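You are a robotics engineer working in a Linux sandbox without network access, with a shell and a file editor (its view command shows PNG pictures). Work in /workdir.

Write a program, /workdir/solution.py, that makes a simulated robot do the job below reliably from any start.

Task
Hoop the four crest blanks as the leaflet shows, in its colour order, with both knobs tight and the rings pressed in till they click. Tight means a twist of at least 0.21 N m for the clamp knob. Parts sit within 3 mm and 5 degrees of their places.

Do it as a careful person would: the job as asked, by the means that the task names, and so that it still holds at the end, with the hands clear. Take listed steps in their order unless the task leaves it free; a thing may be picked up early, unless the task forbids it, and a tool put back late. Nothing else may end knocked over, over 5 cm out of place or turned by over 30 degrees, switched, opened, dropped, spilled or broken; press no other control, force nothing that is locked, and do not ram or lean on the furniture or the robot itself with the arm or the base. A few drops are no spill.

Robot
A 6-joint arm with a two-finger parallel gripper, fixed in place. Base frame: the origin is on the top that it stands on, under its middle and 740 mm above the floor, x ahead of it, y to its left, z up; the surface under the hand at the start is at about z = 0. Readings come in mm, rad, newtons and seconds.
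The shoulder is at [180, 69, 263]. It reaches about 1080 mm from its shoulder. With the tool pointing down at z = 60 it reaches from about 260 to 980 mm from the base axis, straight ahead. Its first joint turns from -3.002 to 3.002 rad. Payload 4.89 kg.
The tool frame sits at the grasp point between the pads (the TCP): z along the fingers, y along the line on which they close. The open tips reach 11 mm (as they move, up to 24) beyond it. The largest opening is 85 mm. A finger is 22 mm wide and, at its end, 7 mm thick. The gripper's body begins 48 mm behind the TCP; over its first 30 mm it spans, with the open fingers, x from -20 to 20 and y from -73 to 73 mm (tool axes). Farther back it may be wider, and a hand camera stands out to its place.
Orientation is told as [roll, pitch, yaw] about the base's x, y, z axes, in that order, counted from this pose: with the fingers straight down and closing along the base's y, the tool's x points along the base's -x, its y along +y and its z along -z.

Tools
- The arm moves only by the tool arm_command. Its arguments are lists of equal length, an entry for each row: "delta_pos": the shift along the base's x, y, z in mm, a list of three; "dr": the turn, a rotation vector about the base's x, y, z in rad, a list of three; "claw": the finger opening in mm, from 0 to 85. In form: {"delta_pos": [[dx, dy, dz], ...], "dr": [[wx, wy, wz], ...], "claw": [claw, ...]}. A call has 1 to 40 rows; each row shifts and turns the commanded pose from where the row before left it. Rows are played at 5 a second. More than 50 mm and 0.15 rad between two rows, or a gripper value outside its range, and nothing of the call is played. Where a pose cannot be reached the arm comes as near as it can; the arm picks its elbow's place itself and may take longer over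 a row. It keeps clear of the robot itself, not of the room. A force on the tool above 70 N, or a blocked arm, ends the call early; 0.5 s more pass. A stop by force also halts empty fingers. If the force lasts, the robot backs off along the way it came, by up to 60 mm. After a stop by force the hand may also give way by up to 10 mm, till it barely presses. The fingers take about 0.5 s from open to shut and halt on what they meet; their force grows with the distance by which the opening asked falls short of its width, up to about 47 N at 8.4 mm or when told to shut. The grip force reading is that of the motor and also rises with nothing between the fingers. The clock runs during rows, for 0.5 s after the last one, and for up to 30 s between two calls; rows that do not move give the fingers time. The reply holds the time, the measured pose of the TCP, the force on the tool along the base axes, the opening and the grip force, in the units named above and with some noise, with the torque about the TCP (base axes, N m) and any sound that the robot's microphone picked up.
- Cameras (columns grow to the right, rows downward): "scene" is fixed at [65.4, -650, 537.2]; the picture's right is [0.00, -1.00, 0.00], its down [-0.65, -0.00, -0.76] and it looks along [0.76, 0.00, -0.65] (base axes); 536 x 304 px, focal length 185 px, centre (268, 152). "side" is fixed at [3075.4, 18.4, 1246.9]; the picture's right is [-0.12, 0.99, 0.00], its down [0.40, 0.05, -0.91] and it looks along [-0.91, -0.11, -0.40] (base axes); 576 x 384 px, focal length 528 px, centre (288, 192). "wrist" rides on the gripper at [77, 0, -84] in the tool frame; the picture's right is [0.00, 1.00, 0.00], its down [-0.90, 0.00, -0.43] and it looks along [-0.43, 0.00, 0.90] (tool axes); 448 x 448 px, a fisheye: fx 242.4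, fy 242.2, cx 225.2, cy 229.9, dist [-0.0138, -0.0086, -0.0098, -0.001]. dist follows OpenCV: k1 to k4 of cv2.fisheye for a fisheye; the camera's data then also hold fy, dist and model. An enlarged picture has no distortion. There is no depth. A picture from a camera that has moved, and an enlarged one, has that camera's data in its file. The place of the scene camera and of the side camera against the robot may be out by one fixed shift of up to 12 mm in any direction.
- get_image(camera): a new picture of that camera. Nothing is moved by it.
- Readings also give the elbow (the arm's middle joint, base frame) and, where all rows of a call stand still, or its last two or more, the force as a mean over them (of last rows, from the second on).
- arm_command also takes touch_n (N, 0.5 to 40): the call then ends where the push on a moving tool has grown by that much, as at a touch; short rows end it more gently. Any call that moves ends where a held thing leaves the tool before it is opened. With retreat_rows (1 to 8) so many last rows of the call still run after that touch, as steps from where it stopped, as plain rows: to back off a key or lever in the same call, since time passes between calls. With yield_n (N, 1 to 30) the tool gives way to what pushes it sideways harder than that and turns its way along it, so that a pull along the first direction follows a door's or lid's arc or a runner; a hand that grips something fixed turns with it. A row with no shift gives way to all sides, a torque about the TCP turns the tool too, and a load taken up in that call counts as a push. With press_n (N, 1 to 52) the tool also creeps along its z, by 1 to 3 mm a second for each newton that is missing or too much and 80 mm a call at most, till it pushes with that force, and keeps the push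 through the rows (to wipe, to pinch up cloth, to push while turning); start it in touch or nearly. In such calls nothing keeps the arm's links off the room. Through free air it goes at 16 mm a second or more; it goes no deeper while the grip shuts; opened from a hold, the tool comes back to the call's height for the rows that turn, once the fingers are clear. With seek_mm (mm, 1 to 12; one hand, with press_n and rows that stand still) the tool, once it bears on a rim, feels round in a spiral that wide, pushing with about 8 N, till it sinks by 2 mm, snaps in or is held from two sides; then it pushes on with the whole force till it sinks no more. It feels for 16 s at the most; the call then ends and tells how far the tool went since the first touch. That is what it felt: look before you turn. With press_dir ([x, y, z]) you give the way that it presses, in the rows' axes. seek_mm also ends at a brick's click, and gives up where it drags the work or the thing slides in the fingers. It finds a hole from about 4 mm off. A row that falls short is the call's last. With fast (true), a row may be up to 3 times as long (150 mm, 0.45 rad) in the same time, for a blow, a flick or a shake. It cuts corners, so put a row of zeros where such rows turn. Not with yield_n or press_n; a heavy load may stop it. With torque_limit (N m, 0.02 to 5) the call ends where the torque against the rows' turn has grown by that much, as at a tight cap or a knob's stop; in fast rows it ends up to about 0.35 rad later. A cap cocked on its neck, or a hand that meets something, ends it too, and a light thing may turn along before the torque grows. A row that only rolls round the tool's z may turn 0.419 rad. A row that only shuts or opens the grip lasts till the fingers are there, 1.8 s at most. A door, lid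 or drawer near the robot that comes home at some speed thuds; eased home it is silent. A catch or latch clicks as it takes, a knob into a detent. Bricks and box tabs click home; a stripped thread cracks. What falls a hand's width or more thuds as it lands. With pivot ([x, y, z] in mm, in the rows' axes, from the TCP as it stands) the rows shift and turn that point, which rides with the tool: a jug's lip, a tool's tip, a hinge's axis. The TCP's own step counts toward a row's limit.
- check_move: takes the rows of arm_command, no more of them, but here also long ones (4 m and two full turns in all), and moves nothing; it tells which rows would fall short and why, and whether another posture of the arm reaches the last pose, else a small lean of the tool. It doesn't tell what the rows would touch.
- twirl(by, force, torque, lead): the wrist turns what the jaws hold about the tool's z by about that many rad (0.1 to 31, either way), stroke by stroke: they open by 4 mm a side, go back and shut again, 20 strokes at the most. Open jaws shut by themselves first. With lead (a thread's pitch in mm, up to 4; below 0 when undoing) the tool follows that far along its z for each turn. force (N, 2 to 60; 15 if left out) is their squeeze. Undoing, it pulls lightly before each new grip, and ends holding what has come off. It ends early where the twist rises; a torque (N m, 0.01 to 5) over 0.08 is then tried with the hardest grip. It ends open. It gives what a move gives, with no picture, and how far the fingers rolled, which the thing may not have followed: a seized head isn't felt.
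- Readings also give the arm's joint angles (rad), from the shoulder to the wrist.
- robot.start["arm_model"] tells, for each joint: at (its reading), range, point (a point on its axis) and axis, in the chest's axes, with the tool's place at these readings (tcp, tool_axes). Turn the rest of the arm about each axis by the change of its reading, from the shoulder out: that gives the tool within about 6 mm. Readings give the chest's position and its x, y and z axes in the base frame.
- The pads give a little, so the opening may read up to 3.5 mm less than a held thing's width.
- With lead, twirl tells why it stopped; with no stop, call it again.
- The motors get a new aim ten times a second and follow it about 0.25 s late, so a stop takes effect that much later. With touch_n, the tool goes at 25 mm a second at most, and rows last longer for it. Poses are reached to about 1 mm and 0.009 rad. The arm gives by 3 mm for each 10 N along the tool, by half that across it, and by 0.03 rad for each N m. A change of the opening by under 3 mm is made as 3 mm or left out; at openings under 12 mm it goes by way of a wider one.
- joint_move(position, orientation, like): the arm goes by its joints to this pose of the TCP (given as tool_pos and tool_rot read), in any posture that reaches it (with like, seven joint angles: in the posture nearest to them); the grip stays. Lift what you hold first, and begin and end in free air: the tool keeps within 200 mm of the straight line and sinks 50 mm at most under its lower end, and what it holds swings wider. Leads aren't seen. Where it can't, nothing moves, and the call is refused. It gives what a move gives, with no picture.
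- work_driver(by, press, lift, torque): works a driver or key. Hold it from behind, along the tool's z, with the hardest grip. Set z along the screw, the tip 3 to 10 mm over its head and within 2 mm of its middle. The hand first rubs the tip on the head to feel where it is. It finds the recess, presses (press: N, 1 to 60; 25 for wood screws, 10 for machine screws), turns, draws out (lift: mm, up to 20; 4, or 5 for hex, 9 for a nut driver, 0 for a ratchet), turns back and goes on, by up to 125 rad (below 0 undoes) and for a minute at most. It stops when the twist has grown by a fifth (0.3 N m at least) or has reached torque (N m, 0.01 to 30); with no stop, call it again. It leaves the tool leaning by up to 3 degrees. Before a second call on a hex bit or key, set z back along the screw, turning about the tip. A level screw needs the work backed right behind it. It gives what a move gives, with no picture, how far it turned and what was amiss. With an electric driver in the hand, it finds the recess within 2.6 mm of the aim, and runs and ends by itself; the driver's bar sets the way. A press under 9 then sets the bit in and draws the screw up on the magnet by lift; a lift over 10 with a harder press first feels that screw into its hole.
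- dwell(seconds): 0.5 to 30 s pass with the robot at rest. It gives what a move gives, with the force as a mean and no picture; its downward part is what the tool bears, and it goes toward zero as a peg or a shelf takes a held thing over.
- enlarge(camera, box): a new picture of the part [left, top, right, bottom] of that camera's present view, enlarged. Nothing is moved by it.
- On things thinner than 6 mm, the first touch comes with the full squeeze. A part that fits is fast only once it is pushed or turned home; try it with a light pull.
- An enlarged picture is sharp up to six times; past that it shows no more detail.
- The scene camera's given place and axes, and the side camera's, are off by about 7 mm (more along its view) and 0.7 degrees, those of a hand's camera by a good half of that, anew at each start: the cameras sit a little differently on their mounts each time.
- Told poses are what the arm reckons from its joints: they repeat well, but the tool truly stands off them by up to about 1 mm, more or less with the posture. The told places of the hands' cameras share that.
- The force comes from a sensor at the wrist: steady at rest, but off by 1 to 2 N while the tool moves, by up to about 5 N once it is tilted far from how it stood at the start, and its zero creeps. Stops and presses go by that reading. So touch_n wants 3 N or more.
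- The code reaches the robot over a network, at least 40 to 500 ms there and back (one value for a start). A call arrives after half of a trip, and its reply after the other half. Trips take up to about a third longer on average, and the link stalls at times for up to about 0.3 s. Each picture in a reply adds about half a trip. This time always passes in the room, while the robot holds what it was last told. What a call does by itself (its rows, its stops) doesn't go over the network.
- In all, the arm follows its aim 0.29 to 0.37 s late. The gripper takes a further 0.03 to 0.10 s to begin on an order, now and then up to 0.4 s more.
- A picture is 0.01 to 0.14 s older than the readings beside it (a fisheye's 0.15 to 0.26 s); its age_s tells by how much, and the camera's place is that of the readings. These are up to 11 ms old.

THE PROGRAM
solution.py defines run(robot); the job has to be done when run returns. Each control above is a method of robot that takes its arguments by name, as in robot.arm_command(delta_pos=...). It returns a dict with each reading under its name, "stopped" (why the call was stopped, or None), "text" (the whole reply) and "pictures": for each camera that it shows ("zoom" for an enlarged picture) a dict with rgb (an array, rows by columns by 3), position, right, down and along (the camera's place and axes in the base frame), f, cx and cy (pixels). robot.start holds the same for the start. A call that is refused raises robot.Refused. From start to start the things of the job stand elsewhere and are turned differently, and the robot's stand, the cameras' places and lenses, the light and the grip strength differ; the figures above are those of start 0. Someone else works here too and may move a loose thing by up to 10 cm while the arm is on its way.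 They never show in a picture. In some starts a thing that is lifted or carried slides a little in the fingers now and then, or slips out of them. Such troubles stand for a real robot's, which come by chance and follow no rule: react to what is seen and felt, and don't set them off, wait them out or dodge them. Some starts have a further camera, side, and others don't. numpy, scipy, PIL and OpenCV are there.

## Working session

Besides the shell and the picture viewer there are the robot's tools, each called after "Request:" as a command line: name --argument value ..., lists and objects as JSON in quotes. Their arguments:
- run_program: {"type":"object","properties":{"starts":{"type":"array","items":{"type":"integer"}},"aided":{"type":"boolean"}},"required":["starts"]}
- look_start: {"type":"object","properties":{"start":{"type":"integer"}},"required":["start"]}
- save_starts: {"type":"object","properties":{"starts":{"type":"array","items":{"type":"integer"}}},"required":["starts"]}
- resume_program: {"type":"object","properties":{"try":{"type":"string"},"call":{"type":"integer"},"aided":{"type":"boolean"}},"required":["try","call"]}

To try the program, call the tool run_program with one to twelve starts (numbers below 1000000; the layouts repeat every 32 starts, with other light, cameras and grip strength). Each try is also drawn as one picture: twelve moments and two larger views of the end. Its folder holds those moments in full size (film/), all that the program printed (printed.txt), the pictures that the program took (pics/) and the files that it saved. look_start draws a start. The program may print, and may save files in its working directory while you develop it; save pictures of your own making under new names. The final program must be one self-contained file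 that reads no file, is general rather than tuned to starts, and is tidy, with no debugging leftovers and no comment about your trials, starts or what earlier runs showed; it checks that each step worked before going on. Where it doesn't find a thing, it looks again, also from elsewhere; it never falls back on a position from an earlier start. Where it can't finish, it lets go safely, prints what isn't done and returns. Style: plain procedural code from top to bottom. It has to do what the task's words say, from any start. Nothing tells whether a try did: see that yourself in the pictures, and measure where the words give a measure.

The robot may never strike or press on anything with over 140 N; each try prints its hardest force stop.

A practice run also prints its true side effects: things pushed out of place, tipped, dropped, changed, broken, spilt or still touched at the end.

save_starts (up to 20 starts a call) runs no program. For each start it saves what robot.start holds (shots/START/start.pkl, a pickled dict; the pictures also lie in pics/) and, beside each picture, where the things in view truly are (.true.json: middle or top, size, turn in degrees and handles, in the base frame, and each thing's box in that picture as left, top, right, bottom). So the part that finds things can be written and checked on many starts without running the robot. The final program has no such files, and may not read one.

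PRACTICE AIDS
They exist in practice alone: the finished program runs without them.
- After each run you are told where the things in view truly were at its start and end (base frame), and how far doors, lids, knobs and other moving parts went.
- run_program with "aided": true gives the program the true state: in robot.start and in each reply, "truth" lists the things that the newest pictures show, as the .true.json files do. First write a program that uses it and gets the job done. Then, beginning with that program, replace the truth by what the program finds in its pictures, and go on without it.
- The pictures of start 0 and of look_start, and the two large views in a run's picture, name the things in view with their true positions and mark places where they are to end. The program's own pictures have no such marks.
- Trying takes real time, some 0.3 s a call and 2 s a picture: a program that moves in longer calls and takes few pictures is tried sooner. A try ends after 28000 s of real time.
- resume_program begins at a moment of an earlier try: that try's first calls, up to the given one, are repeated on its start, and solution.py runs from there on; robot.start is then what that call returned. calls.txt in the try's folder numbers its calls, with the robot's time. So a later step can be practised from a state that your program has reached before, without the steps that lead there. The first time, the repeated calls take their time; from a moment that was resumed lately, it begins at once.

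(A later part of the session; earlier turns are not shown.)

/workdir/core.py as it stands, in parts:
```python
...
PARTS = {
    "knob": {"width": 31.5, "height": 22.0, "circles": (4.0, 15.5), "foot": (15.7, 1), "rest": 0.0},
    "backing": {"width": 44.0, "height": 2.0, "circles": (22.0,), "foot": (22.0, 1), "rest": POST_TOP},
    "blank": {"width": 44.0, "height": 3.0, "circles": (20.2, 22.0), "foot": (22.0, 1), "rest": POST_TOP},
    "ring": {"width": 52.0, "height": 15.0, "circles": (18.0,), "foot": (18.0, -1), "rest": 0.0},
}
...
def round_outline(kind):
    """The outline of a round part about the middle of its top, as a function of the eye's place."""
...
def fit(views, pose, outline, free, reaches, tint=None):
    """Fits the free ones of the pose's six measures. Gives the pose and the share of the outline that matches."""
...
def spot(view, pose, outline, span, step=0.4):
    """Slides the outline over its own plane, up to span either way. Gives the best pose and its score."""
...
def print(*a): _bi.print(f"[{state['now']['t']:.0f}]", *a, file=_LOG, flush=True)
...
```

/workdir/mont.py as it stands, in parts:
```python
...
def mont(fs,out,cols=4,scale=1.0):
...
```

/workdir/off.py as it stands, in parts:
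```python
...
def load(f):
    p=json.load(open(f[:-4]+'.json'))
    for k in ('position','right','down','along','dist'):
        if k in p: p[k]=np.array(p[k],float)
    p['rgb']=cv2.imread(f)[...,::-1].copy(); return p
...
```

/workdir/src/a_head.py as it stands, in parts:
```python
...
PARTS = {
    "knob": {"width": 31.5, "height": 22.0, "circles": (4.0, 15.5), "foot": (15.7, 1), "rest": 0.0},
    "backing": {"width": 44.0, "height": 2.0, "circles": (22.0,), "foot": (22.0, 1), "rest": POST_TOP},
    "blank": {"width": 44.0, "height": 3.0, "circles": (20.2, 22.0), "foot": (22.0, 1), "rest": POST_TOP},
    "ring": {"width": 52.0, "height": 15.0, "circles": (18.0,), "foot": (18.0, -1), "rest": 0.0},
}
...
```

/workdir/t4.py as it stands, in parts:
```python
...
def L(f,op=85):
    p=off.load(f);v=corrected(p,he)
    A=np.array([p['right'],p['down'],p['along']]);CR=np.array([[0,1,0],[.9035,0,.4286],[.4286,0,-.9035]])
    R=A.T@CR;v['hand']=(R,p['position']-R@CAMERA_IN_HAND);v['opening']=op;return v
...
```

```bash
cd /workdir && cat src/d2_fit.py src/e_survey.py src/z_dev0.py src/dev.py; cat t4.py; cat off.py; cat mont.py
```

```text
# ---------------------------------------------------------------- fitting outlines

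def arc(middle, radius, count, start=0.0, end=2 * np.pi):
    angles = start + (np.arange(count) + 0.5) * (end - start) / count
    normals = np.stack([np.cos(angles), np.sin(angles), np.zeros(count)], 1)
    return np.asarray(middle, float) + radius * normals, normals


def line(start, end, normal, count):
    return np.linspace(start, end, count), np.tile(np.asarray(normal, float), (count, 1))


def joined(pieces):
    return tuple(np.concatenate(part) for part in zip(*pieces))


def faces(points, normals, eye):
    return ((eye - points) * normals).sum(-1) > 0


def silhouette(points, normals, eye, depth):
    """Moves the points of a top edge down to the wall's foot where the wall is in view."""
    return points - depth * np.outer(faces(points, normals, eye), UP), normals


def round_outline(kind):
    """The outline of a round part about the middle of its top, as a function of the eye's place."""
    def outline(eye):
        pieces = [arc([0, 0, 0], radius, int(30 + 2 * radius)) for radius in PARTS[kind]["circles"]]
        radius, sign = PARTS[kind]["foot"]
        points, normals = arc([0, 0, -PARTS[kind]["height"]], radius, 60)
        shown = sign * (unit(eye - points) * normals).sum(-1) > 0.2
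        return joined(pieces + [(points[shown], normals[shown])])
    return outline


def frame_outline(eye, holes=False):
    """Where the frame's green ends, about the middle of its underside, less what its collars hide."""
    pieces = []
    for sign in (1, -1):
        pieces.append(line([-183, 29 * sign, FRAME_THICK], [183, 29 * sign, FRAME_THICK], [0, sign, 0], 120))
        pieces.append(line([186 * sign, -26, FRAME_THICK], [186 * sign, 26, FRAME_THICK], [sign, 0, 0], 24))
    openings = [(socket, 17.0, 48) for socket in SOCKETS] + [(stud, 4.5, 20) for stud in STUDS if holes]
    for middle, radius, count in openings:
        points, normals = arc(middle + UP * FRAME_THICK, radius, count)
        points, normals = silhouette(points, -normals, eye, FRAME_THICK)
        other = points + (eye - points) * ((FRAME_THICK - 2 * points[:, 2]) / (eye[2] - points[:, 2]))[:, None]
        through = np.hypot(*(other - middle)[:, :2].T) < radius - 0.5
        pieces.append((points[through], normals[through]))
    points, normals = joined([silhouette(*piece, eye, FRAME_THICK) for piece in pieces[:4]] + pieces[4:])
    free = np.ones(len(points), bool)
    for z in np.linspace(FRAME_THICK, COLLAR_TOP + 1, 9):
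        passing = points + (eye - points) * ((z - points[:, 2]) / (eye[2] - points[:, 2]))[:, None]
        for socket in SOCKETS:
            x, y = np.abs(passing - socket)[:, :2].T
            free &= ~((np.abs(np.hypot(x, y) - 24.3) < 2.7) & (x > 11))
    return points[free], normals[free]


def fence_outline(eye):
    pieces = [line([-127, y, FENCE_TOP], [127, y, FENCE_TOP], [0, y - 35, 0], 100) for y in (30, 40)]
    pieces += [line([x, 32, FENCE_TOP], [x, 38, FENCE_TOP], [x, 0, 0], 12) for x in (-130, 130)]
    points, normals = joined(pieces)
    return silhouette(points, unit(normals), eye, FENCE_TOP - PLATE_TOP)


def stud_outline(eye):
    points, normals = arc([0, 0, -1], 4.0, 32)
    far = ~faces(points, normals, eye)
    return joined([arc([0, 0, 0], 3.0, 32), (points[far], normals[far])])


def find_edges(view, pose, outline, reach, tint):
    """Looks across the outline for edges: where the tint ends or, with no tint, where the colour changes.

    Gives the outline's points and directions, the pixels' rays in the camera's axes, and how many points
    were in sight.
    """
    points, normals = outline(inward(pose, view["eye"]))
    shown = in_sight(view, outward(pose, points + normals * reach)) & in_sight(view, outward(pose, points - normals * reach))
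    points, normals = points[shown], normals[shown]
    if not len(points):
        return points, normals, normals, 0
    pixel = np.linalg.norm(outward(pose, points.mean(0)) - view["eye"]) / view["f"]
    step = pixel / 2
    margin = 5
    offsets = np.arange(-np.ceil(reach / step) - margin, np.ceil(reach / step) + margin + 1) * step
    rgb = colours(view, outward(pose, points[:, None] + normals[:, None] * offsets[:, None]))
    if tint is None:
        slope = np.linalg.norm(ndimage.gaussian_filter1d(np.log(rgb + 25), 1.6, axis=1, order=1), axis=-1)
    else:
        slope = -ndimage.gaussian_filter1d(tint(rgb), 1.6, axis=1, order=1)
    peaks = (slope >= np.roll(slope, 1, 1)) & (slope > np.roll(slope, -1, 1)) & (np.abs(offsets) <= reach + step)
    best = (slope * peaks * np.exp(-0.5 * (offsets / reach) ** 2))[:, 1:-1].argmax(1) + 1
    before, top, after = (slope[np.arange(len(best)), best + k] for k in (-1, 0, 1))
    found = peaks[np.arange(len(best)), best] & (top > 0.012)
    offset = offsets[best] + step * 0.5 * (before - after) / np.minimum(before - 2 * top + after, -1e-9)
    rays = unit(outward(pose, points + normals * offset[:, None]) - view["eye"]) @ view["axes"].T
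    return points[found], np.cross(UP, normals[found]), rays[found], len(points)


def misses(view, pose, edges):
    """How far each ray passes by its piece of the outline."""
    points, tangents, rays, _ = edges
    return ((outward(pose, points) - view["eye"]) * unit(np.cross(rays @ view["axes"], tangents @ pose[0].T))).sum(1)


def shifted(pose, change):
    """The pose after a shift and a turn, both in its own axes."""
    return pose[0] @ Rotation.from_rotvec(change[3:]).as_matrix(), pose[1] + pose[0] @ change[:3]


def fit(views, pose, outline, free, reaches, tint=None):
    """Fits the free ones of the pose's six measures. Gives the pose and the share of the outline that matches."""
    free = list(free)
    scale = np.array([1, 1, 1, 0.02, 0.02, 0.02])[free]
    share = 0.0
    for reach in reaches:
        edges = [find_edges(view, pose, outline, reach, tint) for view in views]
        if sum(len(edge[0]) for edge in edges) < 15:
            return pose, 0.0

        def moved(values):
            change = np.zeros(6)
            change[free] = values * scale
            return shifted(pose, change)

        def residuals(values):
            trial = moved(values)
            return np.concatenate([misses(view, trial, edge) for view, edge in zip(views, edges)] + [0.03 * values])

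        result = least_squares(residuals, np.zeros(len(free)), loss="cauchy", f_scale=reach / 4, max_nfev=25)
        pose = moved(result.x)
        share = (np.abs(result.fun[:-len(free)]) < 0.4 * reach).sum() / sum(edge[3] for edge in edges)
    return pose, share


def edge_field(rgb, blur, floor):
    """Edges as complex numbers: the angle is twice that of the edge's normal, the size tends to 1."""
    rise_y, rise_x = np.gradient(cv2.GaussianBlur(np.log(rgb + 25), (0, 0), blur), axis=(0, 1))
    rise = rise_x + 1j * rise_y
    strength = np.sqrt((np.abs(rise) ** 2).sum(-1)) + 1e-9
    return (rise ** 2).sum(-1) / strength / (strength + floor)


def match(field, points, normals, step):
    """For each cell of the field, how well an outline about it lies along the edges."""
    half = int(np.abs(points[:, :2]).max() / step) + 2
    kernel = np.zeros((2 * half + 1, 2 * half + 1), complex)
    cells = np.round(points[:, :2] / step).astype(int) + half
    np.add.at(kernel, (cells[:, 1], cells[:, 0]), (normals[:, 0] + 1j * normals[:, 1]) ** 2 / len(points))
    return sum(cv2.filter2D(np.float32(a), -1, np.float32(b), borderType=cv2.BORDER_CONSTANT)
               for a, b in ((field.real, kernel.real), (field.imag, kernel.imag)))


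def spot(view, pose, outline, span, step=0.4):
    """Slides the outline over its own plane, up to span either way. Gives the best pose and its score."""
    eye = inward(pose, view["eye"])
    points, normals = outline(eye)
    points = points + (eye - points) * (points[:, 2] / (points[:, 2] - eye[2]))[:, None]
    size = np.ceil((span + np.abs(points).max()) / step)
    plane = grid(np.arange(-size, size + 1) * step, np.arange(-size, size + 1) * step, 0)
    room = outward(pose, plane)
    seen = cv2.resize(np.uint8(in_sight(view, room[::4, ::4])), room.shape[1::-1], interpolation=cv2.INTER_NEAREST)
    scores = match(edge_field(colours(view, room), 1.0, 0.04) * seen, points, normals, step)
    scores[np.abs(plane).max(-1) > span] = -1
    best = np.unravel_index(scores.argmax(), scores.shape)
    return (pose[0], room[best]), float(scores[best])


# ---------------------------------------------------------------- finding the plate

def plate_in(view):
    """The plate's pose from its red fence and the pale face beside it, or None."""
    steps = np.arange(-640, 641, 2.0)
    points = grid(steps + view["eye"][0], steps + view["eye"][1], FENCE_TOP - 2)
    seen = in_sight(view, points)
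    for middle, along, length, width, _ in bars((redness(colours(view, points)) > 0.3) & seen, points, 150):
        if not (240 < length < 280 and width < 24):
            continue
        poses, paleness = [], []
        for sign in (1, -1):
            rotation = turn(np.arctan2(sign * along[1], sign * along[0]))
            poses.append((rotation, at_height(middle - rotation[:, 1] * 35, 0)))
            face = outward(poses[-1], grid(np.arange(-175, 176, 5), np.arange(-32, 19, 5), PLATE_TOP))
            shown = colours(view, face).min(-1)[in_sight(view, face)]
            paleness.append(np.percentile(shown, 20) if len(shown) > 300 else np.nan)
        if max(paleness) > 140 and abs(paleness[0] - paleness[1]) > 25:
            return poses[int(np.argmax(paleness))]
    return None


def find_plate():
    """Looks down from where the hand stands, turning it, and then from round the base."""
    here = within_reach(at_height(hand()[1], 400))
    move(at_height(hand()[1], 400))
    facing = heading(here)
    stations = [(here, facing + swing) for swing in (0, 2.1, -2.1)]
    for swing in (0.5, -0.5, 1.0, -1.0, 1.6, -1.6):
        if abs(facing + swing) < 2.7:
            stations.append((state["pivot"] + turn(facing + swing) @ [560, state["aside"], 400], facing + swing))
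    for position, yaw in stations:
        move(position, turn(yaw))
        plate = plate_in(wide_view())
        if plate is not None:
            return plate
    raise Trouble("the plate with the red fence was not found")


def run(robot):
    state.update(robot=robot, now=robot.start, claw=85.0, mount=np.zeros(6))
    state["aim"] = hand()
    read_arm(robot.start["arm_model"])
    lens = corrected(robot.start["pictures"]["wrist"], state["mount"])
    state["lens"] = dict(lens, eye=inward(hand(), lens["eye"]), axes=lens["axes"] @ hand()[0])
    plate = find_plate()
    state["plate"] = plate
    toward = turn(yaw_of(plate[0]) + np.pi / 2)
    move(within_reach(outward(plate, [0, -40, 380])), toward)
    for x in (0, -260, 260):
        move(within_reach(outward(plate, [x, -20, 260])), toward)
        wide_view()
    move(within_reach(outward(plate, [100, 20, 260])), toward)
    close_view(outward(plate, [130, 210, 60]), 130)
    move(within_reach(outward(plate, [0, 60, 330])), turn(yaw_of(toward) + np.pi))
    wide_view()
    print("plate", plate[1].round(), np.degrees(yaw_of(plate[0])).round(1))

# ---- dev harness
import pickle as _pk, builtins as _bi
_LOG = open('log.txt', 'w')
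def print(*a): _bi.print(f"[{state['now']['t']:.0f}]", *a, file=_LOG, flush=True)
np.set_printoptions(suppress=True, precision=2, linewidth=200)
_views = []
_as_view = as_view
def as_view(picture):
    v = _as_view(picture); v['call'] = _n[0]; v['truth'] = _truth[0]; _views.append(v)
    return v
_n = [0]; _truth = [None]
_CALLS = open('calls.log', 'w')
class _Spy:
    def __init__(s, r): s.r = r; s.start = r.start; s.Refused = r.Refused; _truth[0] = r.start.get('truth')
    def __getattr__(s, name):
        f = getattr(s.r, name)
        def g(**k):
            r = f(**k); _n[0] += 1
            if r.get('truth'): _truth[0] = r['truth']
            o = {a: b for a, b in k.items() if a not in ('delta_pos', 'dr', 'claw')}
            if 'tool_pos' in r:
                skip = ('t', 'tool_pos', 'tool_rot', 'ft_force', 'ft_torque', 'width', 'finger_force', 'joint angles', 'elbow', 'chest position', 'chest axes', 'mean force', "joints allow a turn about the tool's z of")
                extra = ' '.join(l[:110] for l in r['text'].split('\n') if l.split(':')[0] not in skip)
                d = np.sum(k['delta_pos'], 0).round(1).tolist() if 'delta_pos' in k else ''
                _bi.print(_n[0], r['t'], name[:5], o or '', d, k.get('claw', [''])[-1], '>', r['tool_pos'], r['tool_rot'], 'F', r.get('mean force', r['ft_force']), 'Tz', r['ft_torque'][2], 'w', r['width'], r['finger_force'], extra, file=_CALLS, flush=True)
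            else:
                _bi.print(_n[0], name, o, r['text'][:100] if name == 'check_move' else '', file=_CALLS, flush=True)
            return r
        return g
_run = run
def run(robot):
    try:
        _run(_Spy(robot))
    finally:
        _pk.dump(dict(views=_views, state={k: v for k, v in state.items() if k != 'robot'}, truth0=robot.start.get('truth')), open('dump.pkl', 'wb'))
import off,glob
from core import *
from mont import mont
np.set_printoptions(suppress=True,precision=2,linewidth=200)
he=np.load('he11.npy')[:6]
def L(f,op=85):
    p=off.load(f);v=corrected(p,he)
    A=np.array([p['right'],p['down'],p['along']]);CR=np.array([[0,1,0],[.9035,0,.4286],[.4286,0,-.9035]])
    R=A.T@CR;v['hand']=(R,p['position']-R@CAMERA_IN_HAND);v['opening']=op;return v
if __name__=='__main__':
  o=[]
  for f,kind,c,op in (('runs/003_start11/pics/012_zoom.png','ring',[403,-396,15],85),('runs/008_start11/pics/107_zoom.png','ring',[403,-396,15],52),('runs/003_start11/pics/020_zoom.png','knob',[570,-340,22],85),('runs/006_start11/pics/046_zoom.png','knob',[667,-263,44],46),('runs/008_start11/pics/086_zoom.png','blank',[840,-214,22],44),('runs/008_start11/pics/067_zoom.png','backing',[192,-277,21],44)):
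    v=L(f,op);ol=round_outline(kind)
    p,s=spot(v,(np.eye(3),np.array(c,float)),ol,8)
    q,sh=fit([v],p,ol,(0,1),(.8,.5))
    q5,sh5=fit([v],q,ol,(0,1,2,3,4),(.8,.5))
    print(kind,p[1],round(s,2),q[1],round(sh,2),q5[1],lean_of(q5[0]),round(sh5,2))
    a=np.linspace(0,2*np.pi,360);r=np.arange(0,30,.05)
    P=q[1]+np.stack([np.outer(np.cos(a),r),np.outer(np.sin(a),r),np.zeros((360,len(r)))],-1)
    im=colours(v,P);g=np.linalg.norm(ndimage.gaussian_filter1d(np.log(im+25),2,axis=1,order=1),axis=-1);g=np.median(g,0)
    print('   radii',[(round(r[i],2).item(),round(float(g[i]*100),1)) for i in range(1,len(r)-1) if g[i]>g[i-1] and g[i]>g[i+1] and g[i]>.006])
    im=im.clip(0,255).astype(np.uint8)[...,::-1].copy();im[::6,::40]=(255,0,255);o.append(im)
  mont(o,'v/a.png',3,.8)
import numpy as np, cv2, json, glob
from scipy.spatial.transform import Rotation as Rot
from scipy.optimize import least_squares
from scipy import ndimage as ndi
def load(f):
    p=json.load(open(f[:-4]+'.json'))
    for k in ('position','right','down','along','dist'):
        if k in p: p[k]=np.array(p[k],float)
    p['rgb']=cv2.imread(f)[...,::-1].copy(); return p
def corr(p,he):
    q=dict(p);A=np.array([p['right'],p['down'],p['along']])
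    q['position']=p['position']+he[:3]@A
    B=Rot.from_rotvec(he[3:6]).as_matrix().T@A
    q['right'],q['down'],q['along']=B
    if len(he)>6:
        q['f']=p['f']*(1+he[6])
    return q
def proj(pic,P):
    P=np.asarray(P,float)-pic['position']
    x,y,z=P@pic['right'],P@pic['down'],P@pic['along']
    if 'dist' in pic:
        rr=np.hypot(x,y)+1e-9; th=np.arctan2(rr,z); k=pic['dist']
        td=th*(1+k[0]*th**2+k[1]*th**4+k[2]*th**6+k[3]*th**8)
        return np.stack([pic['cx']+pic['f']*td*x/rr,pic['cy']+pic['fy']*td*y/rr],-1)
    return np.stack([pic['cx']+pic['f']*x/z,pic['cy']+pic['f']*y/z],-1)
def back(pic,uv,z):
    d=((uv[...,0:1]-pic['cx'])/pic['f'])*pic['right']+((uv[...,1:2]-pic['cy'])/pic['f'])*pic['down']+pic['along']
    return pic['position']+d*((z-pic['position'][2])/d[...,2:3])
def samp(pic,P):
    u=proj(pic,P).astype(np.float32)
    return cv2.remap(pic['rgb'].astype(np.float32),u[...,0],u[...,1],cv2.INTER_LINEAR)
def ortho(pic,c,yaw,hx,hy,res,grid=10):
    xs=np.arange(-hx,hx+1e-6,res);ys=np.arange(hy,-hy-1e-6,-res)
    X,Y=np.meshgrid(xs,ys);cs,sn=np.cos(yaw),np.sin(yaw)
    P=np.stack([c[0]+cs*X-sn*Y,c[1]+sn*X+cs*Y,np.full_like(X,c[2])],-1)
    im=samp(pic,P).clip(0,255).astype(np.uint8)[...,::-1].copy()
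    if grid:
        for x in np.arange(-(hx//grid)*grid,hx+1,grid):
            for y in np.arange(-(hy//grid)*grid,hy+1,grid):
                cv2.circle(im,(int(round((x+hx)/res)),int(round((hy-y)/res))),2 if x==0 or y==0 else 1,(255,0,255),-1)
    return im
def circ_edges(pic,c,r,reach,feat,n=72,sign=-1):
    a=np.arange(n)*2*np.pi/n;s=np.arange(-reach,reach+.01,.1)
    N=np.stack([np.cos(a),np.sin(a),0*a],1)
    P=np.array(c)+N[:,None]*(r+s)[None,:,None]
    v=samp(pic,P);ok=(v.sum(2)>0).all(1)
    g=ndi.gaussian_filter1d(feat(v),2.5,axis=1,order=1)*sign
    k=g[:,2:-2].argmax(1)+2;i=np.arange(n)
    d=(g[i,k-1]-g[i,k+1])/(2*(g[i,k-1]-2*g[i,k]+g[i,k+1])-1e-9)
    Q=np.array(c)+N*(r+s[k]+.1*d.clip(-1,1))[:,None]
    return Q[ok]
def fitc(Q):
    r=least_squares(lambda x:np.hypot(Q[:,0]-x[0],Q[:,1]-x[1])-x[2],[*Q[:,:2].mean(0),20],loss='cauchy',f_scale=.15)
    return r.x,np.median(abs(r.fun))
import sys,cv2,numpy as np,glob
def mont(fs,out,cols=4,scale=1.0):
    ims=[cv2.imread(f) if isinstance(f,str) else f for f in fs]
    h=max(i.shape[0] for i in ims);w=max(i.shape[1] for i in ims)
    o=[]
    for f,i in zip(fs,ims):
        c=np.zeros((h,w,3),np.uint8);c[:i.shape[0],:i.shape[1]]=i
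        if isinstance(f,str): cv2.putText(c,f.split('/')[-1][:-4],(3,14),0,.5,(0,255,255),1)
        o.append(c)
    while len(o)%cols: o.append(np.zeros((h,w,3),np.uint8))
    g=np.vstack([np.hstack(o[r:r+cols]) for r in range(0,len(o),cols)])
    if scale!=1: g=cv2.resize(g,None,fx=scale,fy=scale,interpolation=cv2.INTER_AREA if scale<1 else cv2.INTER_CUBIC)
    cv2.imwrite(out,g)
if __name__=='__main__':
    mont(sys.argv[3:],'v/a.png',int(sys.argv[1]),float(sys.argv[2]))
```

```bash
cd /workdir && mv src/dev.py src/zz_dev.py && cat src/[a-y]*.py > core.py && python3 t4.py
```

```text
ring [ 403. -396.   15.] 0.74 [ 403.26 -395.8    15.  ] 0.57 [ 403.28 -396.85   16.32] [0.01 0.   0.  ] 0.96
   radii [(18.05, 7.1), (18.4, 4.9)]
ring [ 403.8 -396.    15. ] 0.67 [ 404.04 -396.04   15.  ] 0.45 [ 402.94 -396.26   16.14] [ 0.   -0.01  0.  ] 0.85
   radii [(18.15, 7.3), (18.3, 6.9), (24.9, 0.7), (25.25, 1.0), (25.55, 1.2)]
knob [ 570.  -339.6   22. ] 0.69 [ 569.83 -339.72   22.  ] 0.5 [ 569.74 -338.58   20.96] [0.01 0.01 0.  ] 0.55
   radii [(0.25, 1.3), (0.55, 1.3), (0.85, 1.0), (1.4, 0.8), (1.85, 1.1), (2.15, 0.9), (2.3, 0.9), (2.5, 0.9), (2.85, 0.9), (3.0, 0.8), (3.25, 1.0), (3.35, 1.1), (3.8, 2.0), (4.1, 6.3), (4.55, 4.8), (14.8, 0.8), (15.4, 2.2), (15.55, 2.5)]
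knob [ 667.4 -263.4   44. ] 0.7 [ 667.42 -263.11   44.  ] 0.43 [ 667.29 -263.15   43.85] [0.   0.01 0.  ] 0.47
   radii [(0.2, 0.7), (0.7, 0.6), (1.0, 0.6), (1.2, 0.7), (1.45, 0.7), (1.8, 0.7), (2.15, 0.6), (2.55, 0.8), (2.7, 0.7), (2.95, 0.6), (3.15, 0.7), (3.35, 0.7), (3.5, 0.8), (4.15, 8.2), (4.55, 4.8), (15.2, 2.7), (15.4, 2.5), (15.55, 2.3)]
blank [ 840. -214.   22.] 0.56 [ 840.01 -213.88   22.  ] 0.52 [ 841.13 -213.79   20.47] [-0.01 -0.04  0.  ] 0.65
   radii [(20.3, 1.9), (20.7, 0.8), (21.1, 0.9), (21.4, 1.4), (22.05, 3.2), (22.15, 3.3)]
backing [ 193.6 -277.    21. ] 0.7 [ 193.61 -276.99   21.  ] 0.76 [ 193.52 -277.1    20.94] [ 0.01 -0.01  0.  ] 0.82
   radii [(22.05, 5.2)]
```

View /workdir/v/a.png

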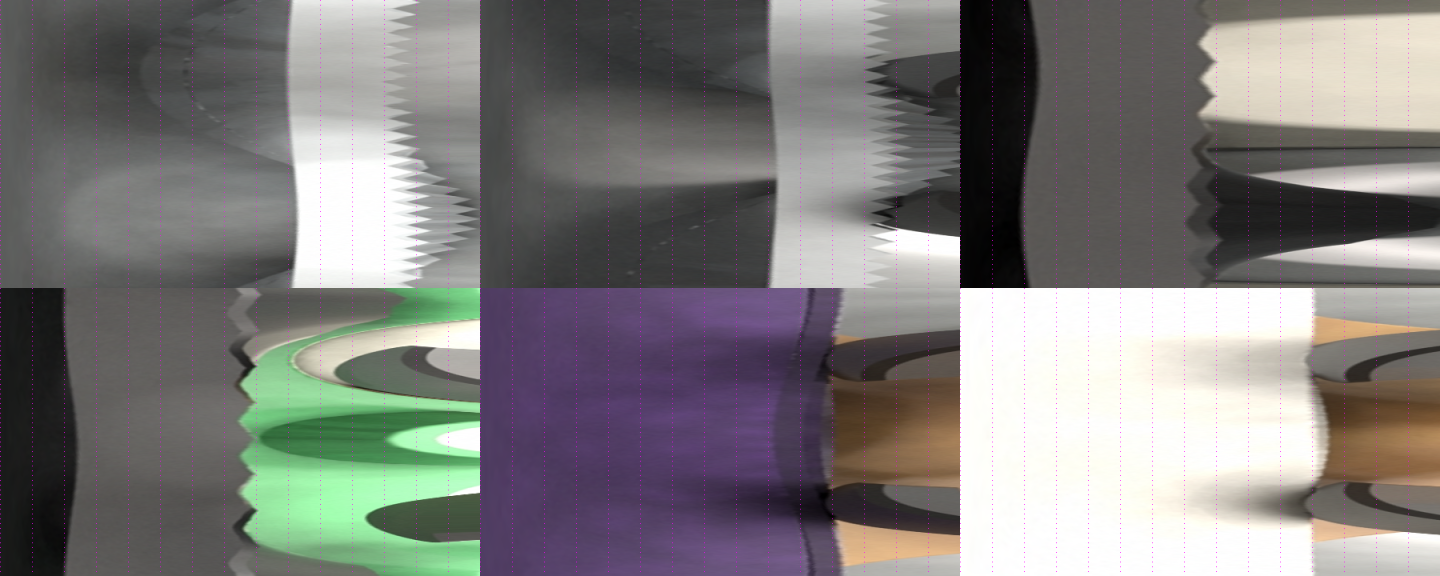

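```bash
cd /workdir && ls runs/008_start11/pics | tr '\n' ' ' ; python3 mont.py 3 1.0 runs/008_start11/pics/086_zoom.png runs/003_start11/pics/020_zoom.png runs/003_start11/pics/012_zoom.png; python3 -c "
import cv2;print(cv2.imread('runs/008_start11/pics/086_zoom.png').shape)"
```

```text
048_zoom.json 048_zoom.png 067_zoom.json 067_zoom.png 075_zoom.json 075_zoom.png 077_zoom.json 077_zoom.png 081_zoom.json 081_zoom.png 086_zoom.json 086_zoom.png 094_zoom.json 094_zoom.png 096_zoom.json 096_zoom.png 099_zoom.json 099_zoom.png 107_zoom.json 107_zoom.png 114_zoom.json 114_zoom.png 117_zoom.json 117_zoom.png 124_zoom.json 124_zoom.png (448, 448, 3)
```

View /workdir/v/a.png

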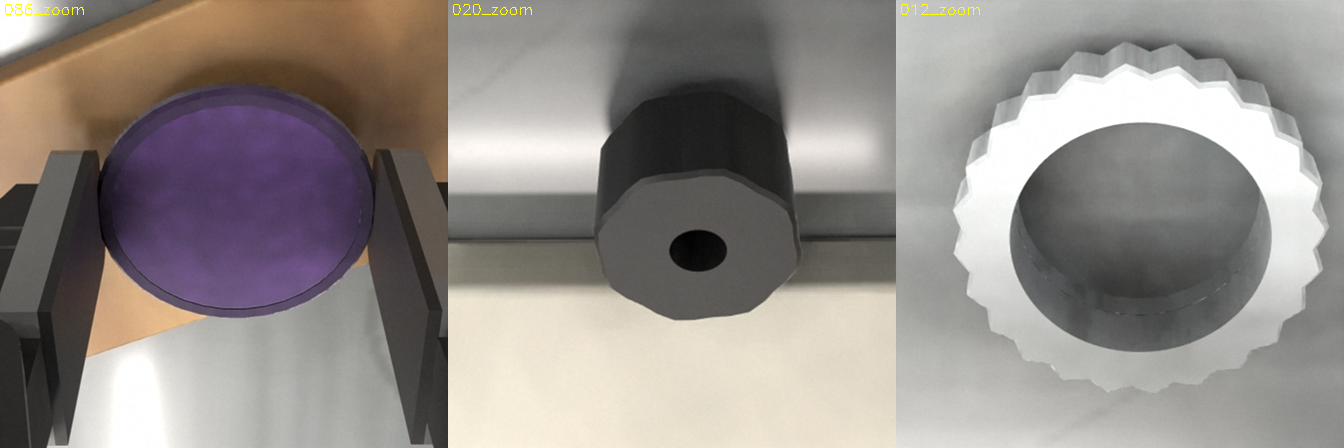

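```bash
cd /workdir && cat > t5.py <<'E'
from t4 import *
import core
def tryit(kind,cases,variants):
    for var in variants:
        PARTS[kind].update(var); out=[]
        for f,c,op in cases:
            v=L(f,op);ol=round_outline(kind)
            p,s=spot(v,(np.eye(3),np.array(c,float)),ol,8)
            q,sh=fit([v],p,ol,(0,1),(.8,.5))
            q3,sh3=fit([v],q,ol,(0,1,2),(.8,.5))
            out.append(f"s{s:.2f} {q[1]} {sh:.2f} z{q3[1][2]:.1f} {sh3:.2f}")
        print(kind,var,*out,sep=' | ')
R='runs/008_start11/pics/'
tryit('blank',[(R+'086_zoom.png',[840,-214,22],44)],[dict(circles=(a,b),foot=(b,1)) for a in (19.4,19.7,20,20.3) for b in (21.8,22)])
tryit('ring',[('runs/003_start11/pics/012_zoom.png',[403,-396,15],85),(R+'107_zoom.png',[403,-396,15],52)],[dict(circles=(a,),foot=(b,-1)) for a in (18,18.15,18.3) for b in (18,18.3,18.6)])
tryit('knob',[('runs/003_start11/pics/020_zoom.png',[570,-340,22],85),('runs/006_start11/pics/046_zoom.png',[667,-263,44],46)],[dict(circles=(a,b),foot=(c,1)) for a in (4.2,4.4) for b,c in ((15,15.7),(15.3,15.7),(15.6,15.7))])
E
python3 t5.py
```

```text
blank | {'circles': (19.4, 21.8), 'foot': (21.8, 1)} | s0.64 [ 841.07 -213.86   22.  ] 0.67 z22.0 0.66
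blank | {'circles': (19.4, 22), 'foot': (22, 1)} | s0.64 [ 841.04 -213.85   22.  ] 0.59 z22.2 0.64
blank | {'circles': (19.7, 21.8), 'foot': (21.8, 1)} | s0.60 [ 840.73 -213.95   22.  ] 0.61 z20.5 0.76
blank | {'circles': (19.7, 22), 'foot': (22, 1)} | s0.60 [ 840.74 -213.87   22.  ] 0.58 z20.4 0.71
blank | {'circles': (20, 21.8), 'foot': (21.8, 1)} | s0.55 [ 840.56 -213.99   22.  ] 0.61 z21.9 0.58
blank | {'circles': (20, 22), 'foot': (22, 1)} | s0.56 [ 839.96 -213.93   22.  ] 0.48 z23.1 0.66
blank | {'circles': (20.3, 21.8), 'foot': (21.8, 1)} | s0.55 [ 840.11 -213.68   22.  ] 0.43 z22.6 0.45
blank | {'circles': (20.3, 22), 'foot': (22, 1)} | s0.55 [ 840.1  -213.83   22.  ] 0.53 z22.5 0.61
ring | {'circles': (18,), 'foot': (18, -1)} | s0.74 [ 403.26 -395.8    15.  ] 0.57 z16.8 0.84 | s0.67 [ 404.04 -396.04   15.  ] 0.45 z16.4 0.78
ring | {'circles': (18,), 'foot': (18.3, -1)} | s0.75 [ 403.19 -395.96   15.  ] 0.62 z16.7 0.97 | s0.68 [ 404.03 -396.18   15.  ] 0.50 z16.3 0.86
ring | {'circles': (18,), 'foot': (18.6, -1)} | s0.75 [ 403.23 -396.33   15.  ] 0.57 z16.6 0.77 | s0.68 [ 403.58 -396.25   15.  ] 0.47 z16.3 0.76
ring | {'circles': (18.15,), 'foot': (18, -1)} | s0.75 [ 403.26 -396.05   15.  ] 0.73 z15.6 0.76 | s0.68 [ 403.84 -396.23   15.  ] 0.73 z15.6 0.73
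ring | {'circles': (18.15,), 'foot': (18.3, -1)} | s0.76 [ 403.24 -396.07   15.  ] 0.96 z15.5 0.96 | s0.69 [ 403.86 -396.22   15.  ] 0.84 z15.5 0.84
ring | {'circles': (18.15,), 'foot': (18.6, -1)} | s0.76 [ 403.26 -396.17   15.  ] 0.87 z15.4 0.86 | s0.69 [ 403.78 -396.24   15.  ] 0.84 z15.5 0.79
ring | {'circles': (18.3,), 'foot': (18, -1)} | s0.74 [ 403.27 -396.04   15.  ] 0.74 z14.5 0.73 | s0.68 [ 403.86 -396.23   15.  ] 0.73 z14.7 0.73
ring | {'circles': (18.3,), 'foot': (18.3, -1)} | s0.75 [ 403.24 -396.06   15.  ] 0.96 z14.4 0.96 | s0.69 [ 403.87 -396.22   15.  ] 0.84 z14.7 0.84
ring | {'circles': (18.3,), 'foot': (18.6, -1)} | s0.76 [ 403.25 -396.15   15.  ] 0.85 z14.3 0.90 | s0.69 [ 403.83 -396.23   15.  ] 0.81 z14.7 0.85
knob | {'circles': (4.2, 15), 'foot': (15.7, 1)} | s0.75 [ 569.89 -339.22   22.  ] 0.72 z22.7 0.66 | s0.72 [ 667.09 -263.2    44.  ] 0.55 z45.5 0.64
knob | {'circles': (4.2, 15.3), 'foot': (15.7, 1)} | s0.72 [ 569.85 -339.25   22.  ] 0.65 z21.5 0.66 | s0.71 [ 667.15 -263.21   44.  ] 0.52 z44.7 0.58
knob | {'circles': (4.2, 15.6), 'foot': (15.7, 1)} | s0.69 [ 569.84 -339.31   22.  ] 0.50 z21.2 0.50 | s0.71 [ 667.19 -263.2    44.  ] 0.45 z44.2 0.42
knob | {'circles': (4.4, 15), 'foot': (15.7, 1)} | s0.75 [ 569.88 -339.22   22.  ] 0.72 z22.1 0.73 | s0.72 [ 667.05 -263.26   44.  ] 0.62 z44.6 0.64
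knob | {'circles': (4.4, 15.3), 'foot': (15.7, 1)} | s0.72 [ 569.8  -339.21   22.  ] 0.68 z20.2 0.66 | s0.71 [ 667.07 -263.26   44.  ] 0.60 z43.1 0.63
knob | {'circles': (4.4, 15.6), 'foot': (15.7, 1)} | s0.69 [ 569.84 -339.39   22.  ] 0.45 z19.7 0.61 | s0.72 [ 667.09 -263.25   44.  ] 0.53 z42.6 0.59
```

```bash
cd /workdir && sed -i 's/"circles": (4.0, 15.5)/"circles": (4.35, 15.0)/; s/"circles": (20.2, 22.0), "foot": (22.0, 1)/"circles": (19.5, 21.9), "foot": (21.9, 1)/; s/"circles": (18.0,), "foot": (18.0, -1)/"circles": (18.2,), "foot": (18.3, -1)/' src/a_head.py && cat src/[a-y]*.py > core.py && ls shots/0 shots/0/pics && python3 - <<'E'
import json,glob,numpy as np
d=json.load(open(glob.glob('shots/0/pics/*scene.true.json')[0]))
print(json.dumps(d)[:2500])
E
```

```text
shots/0:
pics
start.pkl

shots/0/pics:
000_scene.json
000_scene.png
000_scene.true.json
000_side.json
000_side.png
000_side.true.json
000_wrist.json
000_wrist.png
000_wrist.true.json
{"time_s": 0.0, "things": [{"name": "crest frame", "centre": [533.0, -75.0, 20.0], "size": [372.0, 58.0, 15.0], "yaw": 163.0, "tilt": 0, "foot_top_z": [12.0, 27.0], "box": [56, 150, 157, 229]}, {"name": "backing disc", "centre": [189.0, -390.0, 20.0], "size": [44.0, 44.0, 2.0], "yaw": -13.0, "tilt": 0, "foot_top_z": [19.0, 21.0], "box": [149, 278, 169, 301]}, {"name": "crest blank", "centre": [817.0, -149.0, 21.0], "size": [44.0, 44.0, 3.0], "yaw": -7.0, "tilt": 0, "foot_top_z": [19.0, 22.0], "box": [160, 134, 170, 140]}, {"name": "backing disc", "centre": [206.0, -317.0, 20.0], "size": [44.0, 44.0, 2.0], "yaw": -13.0, "tilt": 0, "foot_top_z": [19.0, 21.0], "box": [122, 271, 142, 292]}, {"name": "crest blank", "centre": [798.0, -298.0, 21.0], "size": [44.0, 44.0, 3.0], "yaw": -7.0, "tilt": 0, "foot_top_z": [19.0, 22.0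], "box": [189, 136, 199, 142]}, {"name": "backing disc", "centre": [223.0, -244.0, 20.0], "size": [44.0, 44.0, 2.0], "yaw": -13.0, "tilt": 0, "foot_top_z": [19.0, 21.0], "box": [96, 264, 117, 284]}, {"name": "crest blank", "centre": [826.0, -74.0, 21.0], "size": [44.0, 44.0, 3.0], "yaw": -7.0, "tilt": 0, "foot_top_z": [19.0, 22.0], "box": [146, 133, 156, 139]}, {"name": "backing disc", "centre": [240.0, -171.0, 20.0], "size": [44.0, 44.0, 2.0], "yaw": -13.0, "tilt": 0, "foot_top_z": [19.0, 21.0], "box": [72, 258, 93, 277]}, {"name": "crest blank", "centre": [807.0, -223.0, 21.0], "size": [44.0, 44.0, 3.0], "yaw": -7.0, "tilt": 0, "foot_top_z": [19.0, 22.0], "box": [175, 135, 184, 141]}, {"name": "clamp knob", "centre": [486.0, -364.0, 11.0], "size": [32.0, 32.0, 22.0], "yaw": -105.0, "tilt": 0, "foot_top_z": [0.0, 22.0], "box": [183, 186, 193, 196]}, {"name": "clamp knob", "centre": [918.0, -327.0, 11.0], "size": [32.0, 32.0, 22.0], "yaw": -78.0, "tilt": 0, "foot_top_z": [0.0, 22.0], "box": [203, 124, 210, 130]}, {"name": "hoop ring", "centre": [402.0, -326.0, 7.0], "size": [52.0, 52.0, 15.0], "yaw": -15.0, "tilt": 0, "foot_top_z": [0.0, 15.0], "box": [160, 205, 178, 220]}, {"name": "hoop ring", "centre": [564.0, -327.0, 7.0], "size": [52.0, 52.0, 15.0], "yaw": 20.0, "tilt": 0, "foot_top_z": [0.0, 15.0], "box": [178, 170, 192, 181]}, {"name": "hoop ring", "centre": [816.0, -397.0, 7.0], "size": [52.0, 52.0, 15.0], "yaw": -83.0, "tilt": 0, "foot_top_z": [0.0, 15.0], "box": [210, 134, 221, 142]}, {"name": "hoop ring", "centre": [685.0, -305.0, 7.0], "size": [52.0, 52.0, 15.0], "yaw": 127.0, "tilt": 0, "foot_top_z": [0.0, 15.0], "box": [183, 151
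```

```bash
cd /workdir && cat > lay.py <<'E'
import json,glob,numpy as np,cv2
from mont import mont
def things(s):
    out={}
    for f in glob.glob(f'shots/{s}/pics/*.true.json'):
        for t in json.load(open(f))['things']: out[(t['name'],tuple(t.get('centre',t.get('top',[0]))))]=t
    return list(out.values())
if __name__=='__main__':
    ims=[]
    for s in range(16):
        im=np.full((400,360,3),255,np.uint8)
        P=lambda p:(int(200-p[1]/4.5),int(300-p[0]/4.5))
        cv2.circle(im,P([60,0]),30,(0,0,0),1);cv2.circle(im,P([60,0]),int(900/4.5),(200,200,200),1)
        for t in things(s):
            c=t.get('centre');
            if c is None: print(t);continue
            col={'crest frame':(0,160,0),'backing disc':(150,150,150),'crest blank':(255,0,255),'clamp knob':(0,0,0),'hoop ring':(255,100,0)}.get(t['name'],(0,0,255))
            if t['size'][0]==t['size'][1]: cv2.circle(im,P(c),int(t['size'][0]/9),col,2)
            else:
                b=cv2.boxPoints(((c[0],c[1]),tuple(t['size'][:2]),t['yaw']));cv2.polylines(im,[np.array([P(q) for q in b])],True,col,1)
        cv2.putText(im,str(s),(5,20),0,.7,(0,0,0),2);ims.append(im[60:])
    print(set(t['name'] for t in things(0)))
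    mont(ims,'v/a.png',4,1)
E
python3 lay.py
```

```text
{'hoop ring', 'backing disc', 'crest blank', 'clamp knob', 'crest frame', 'backing board'}
```

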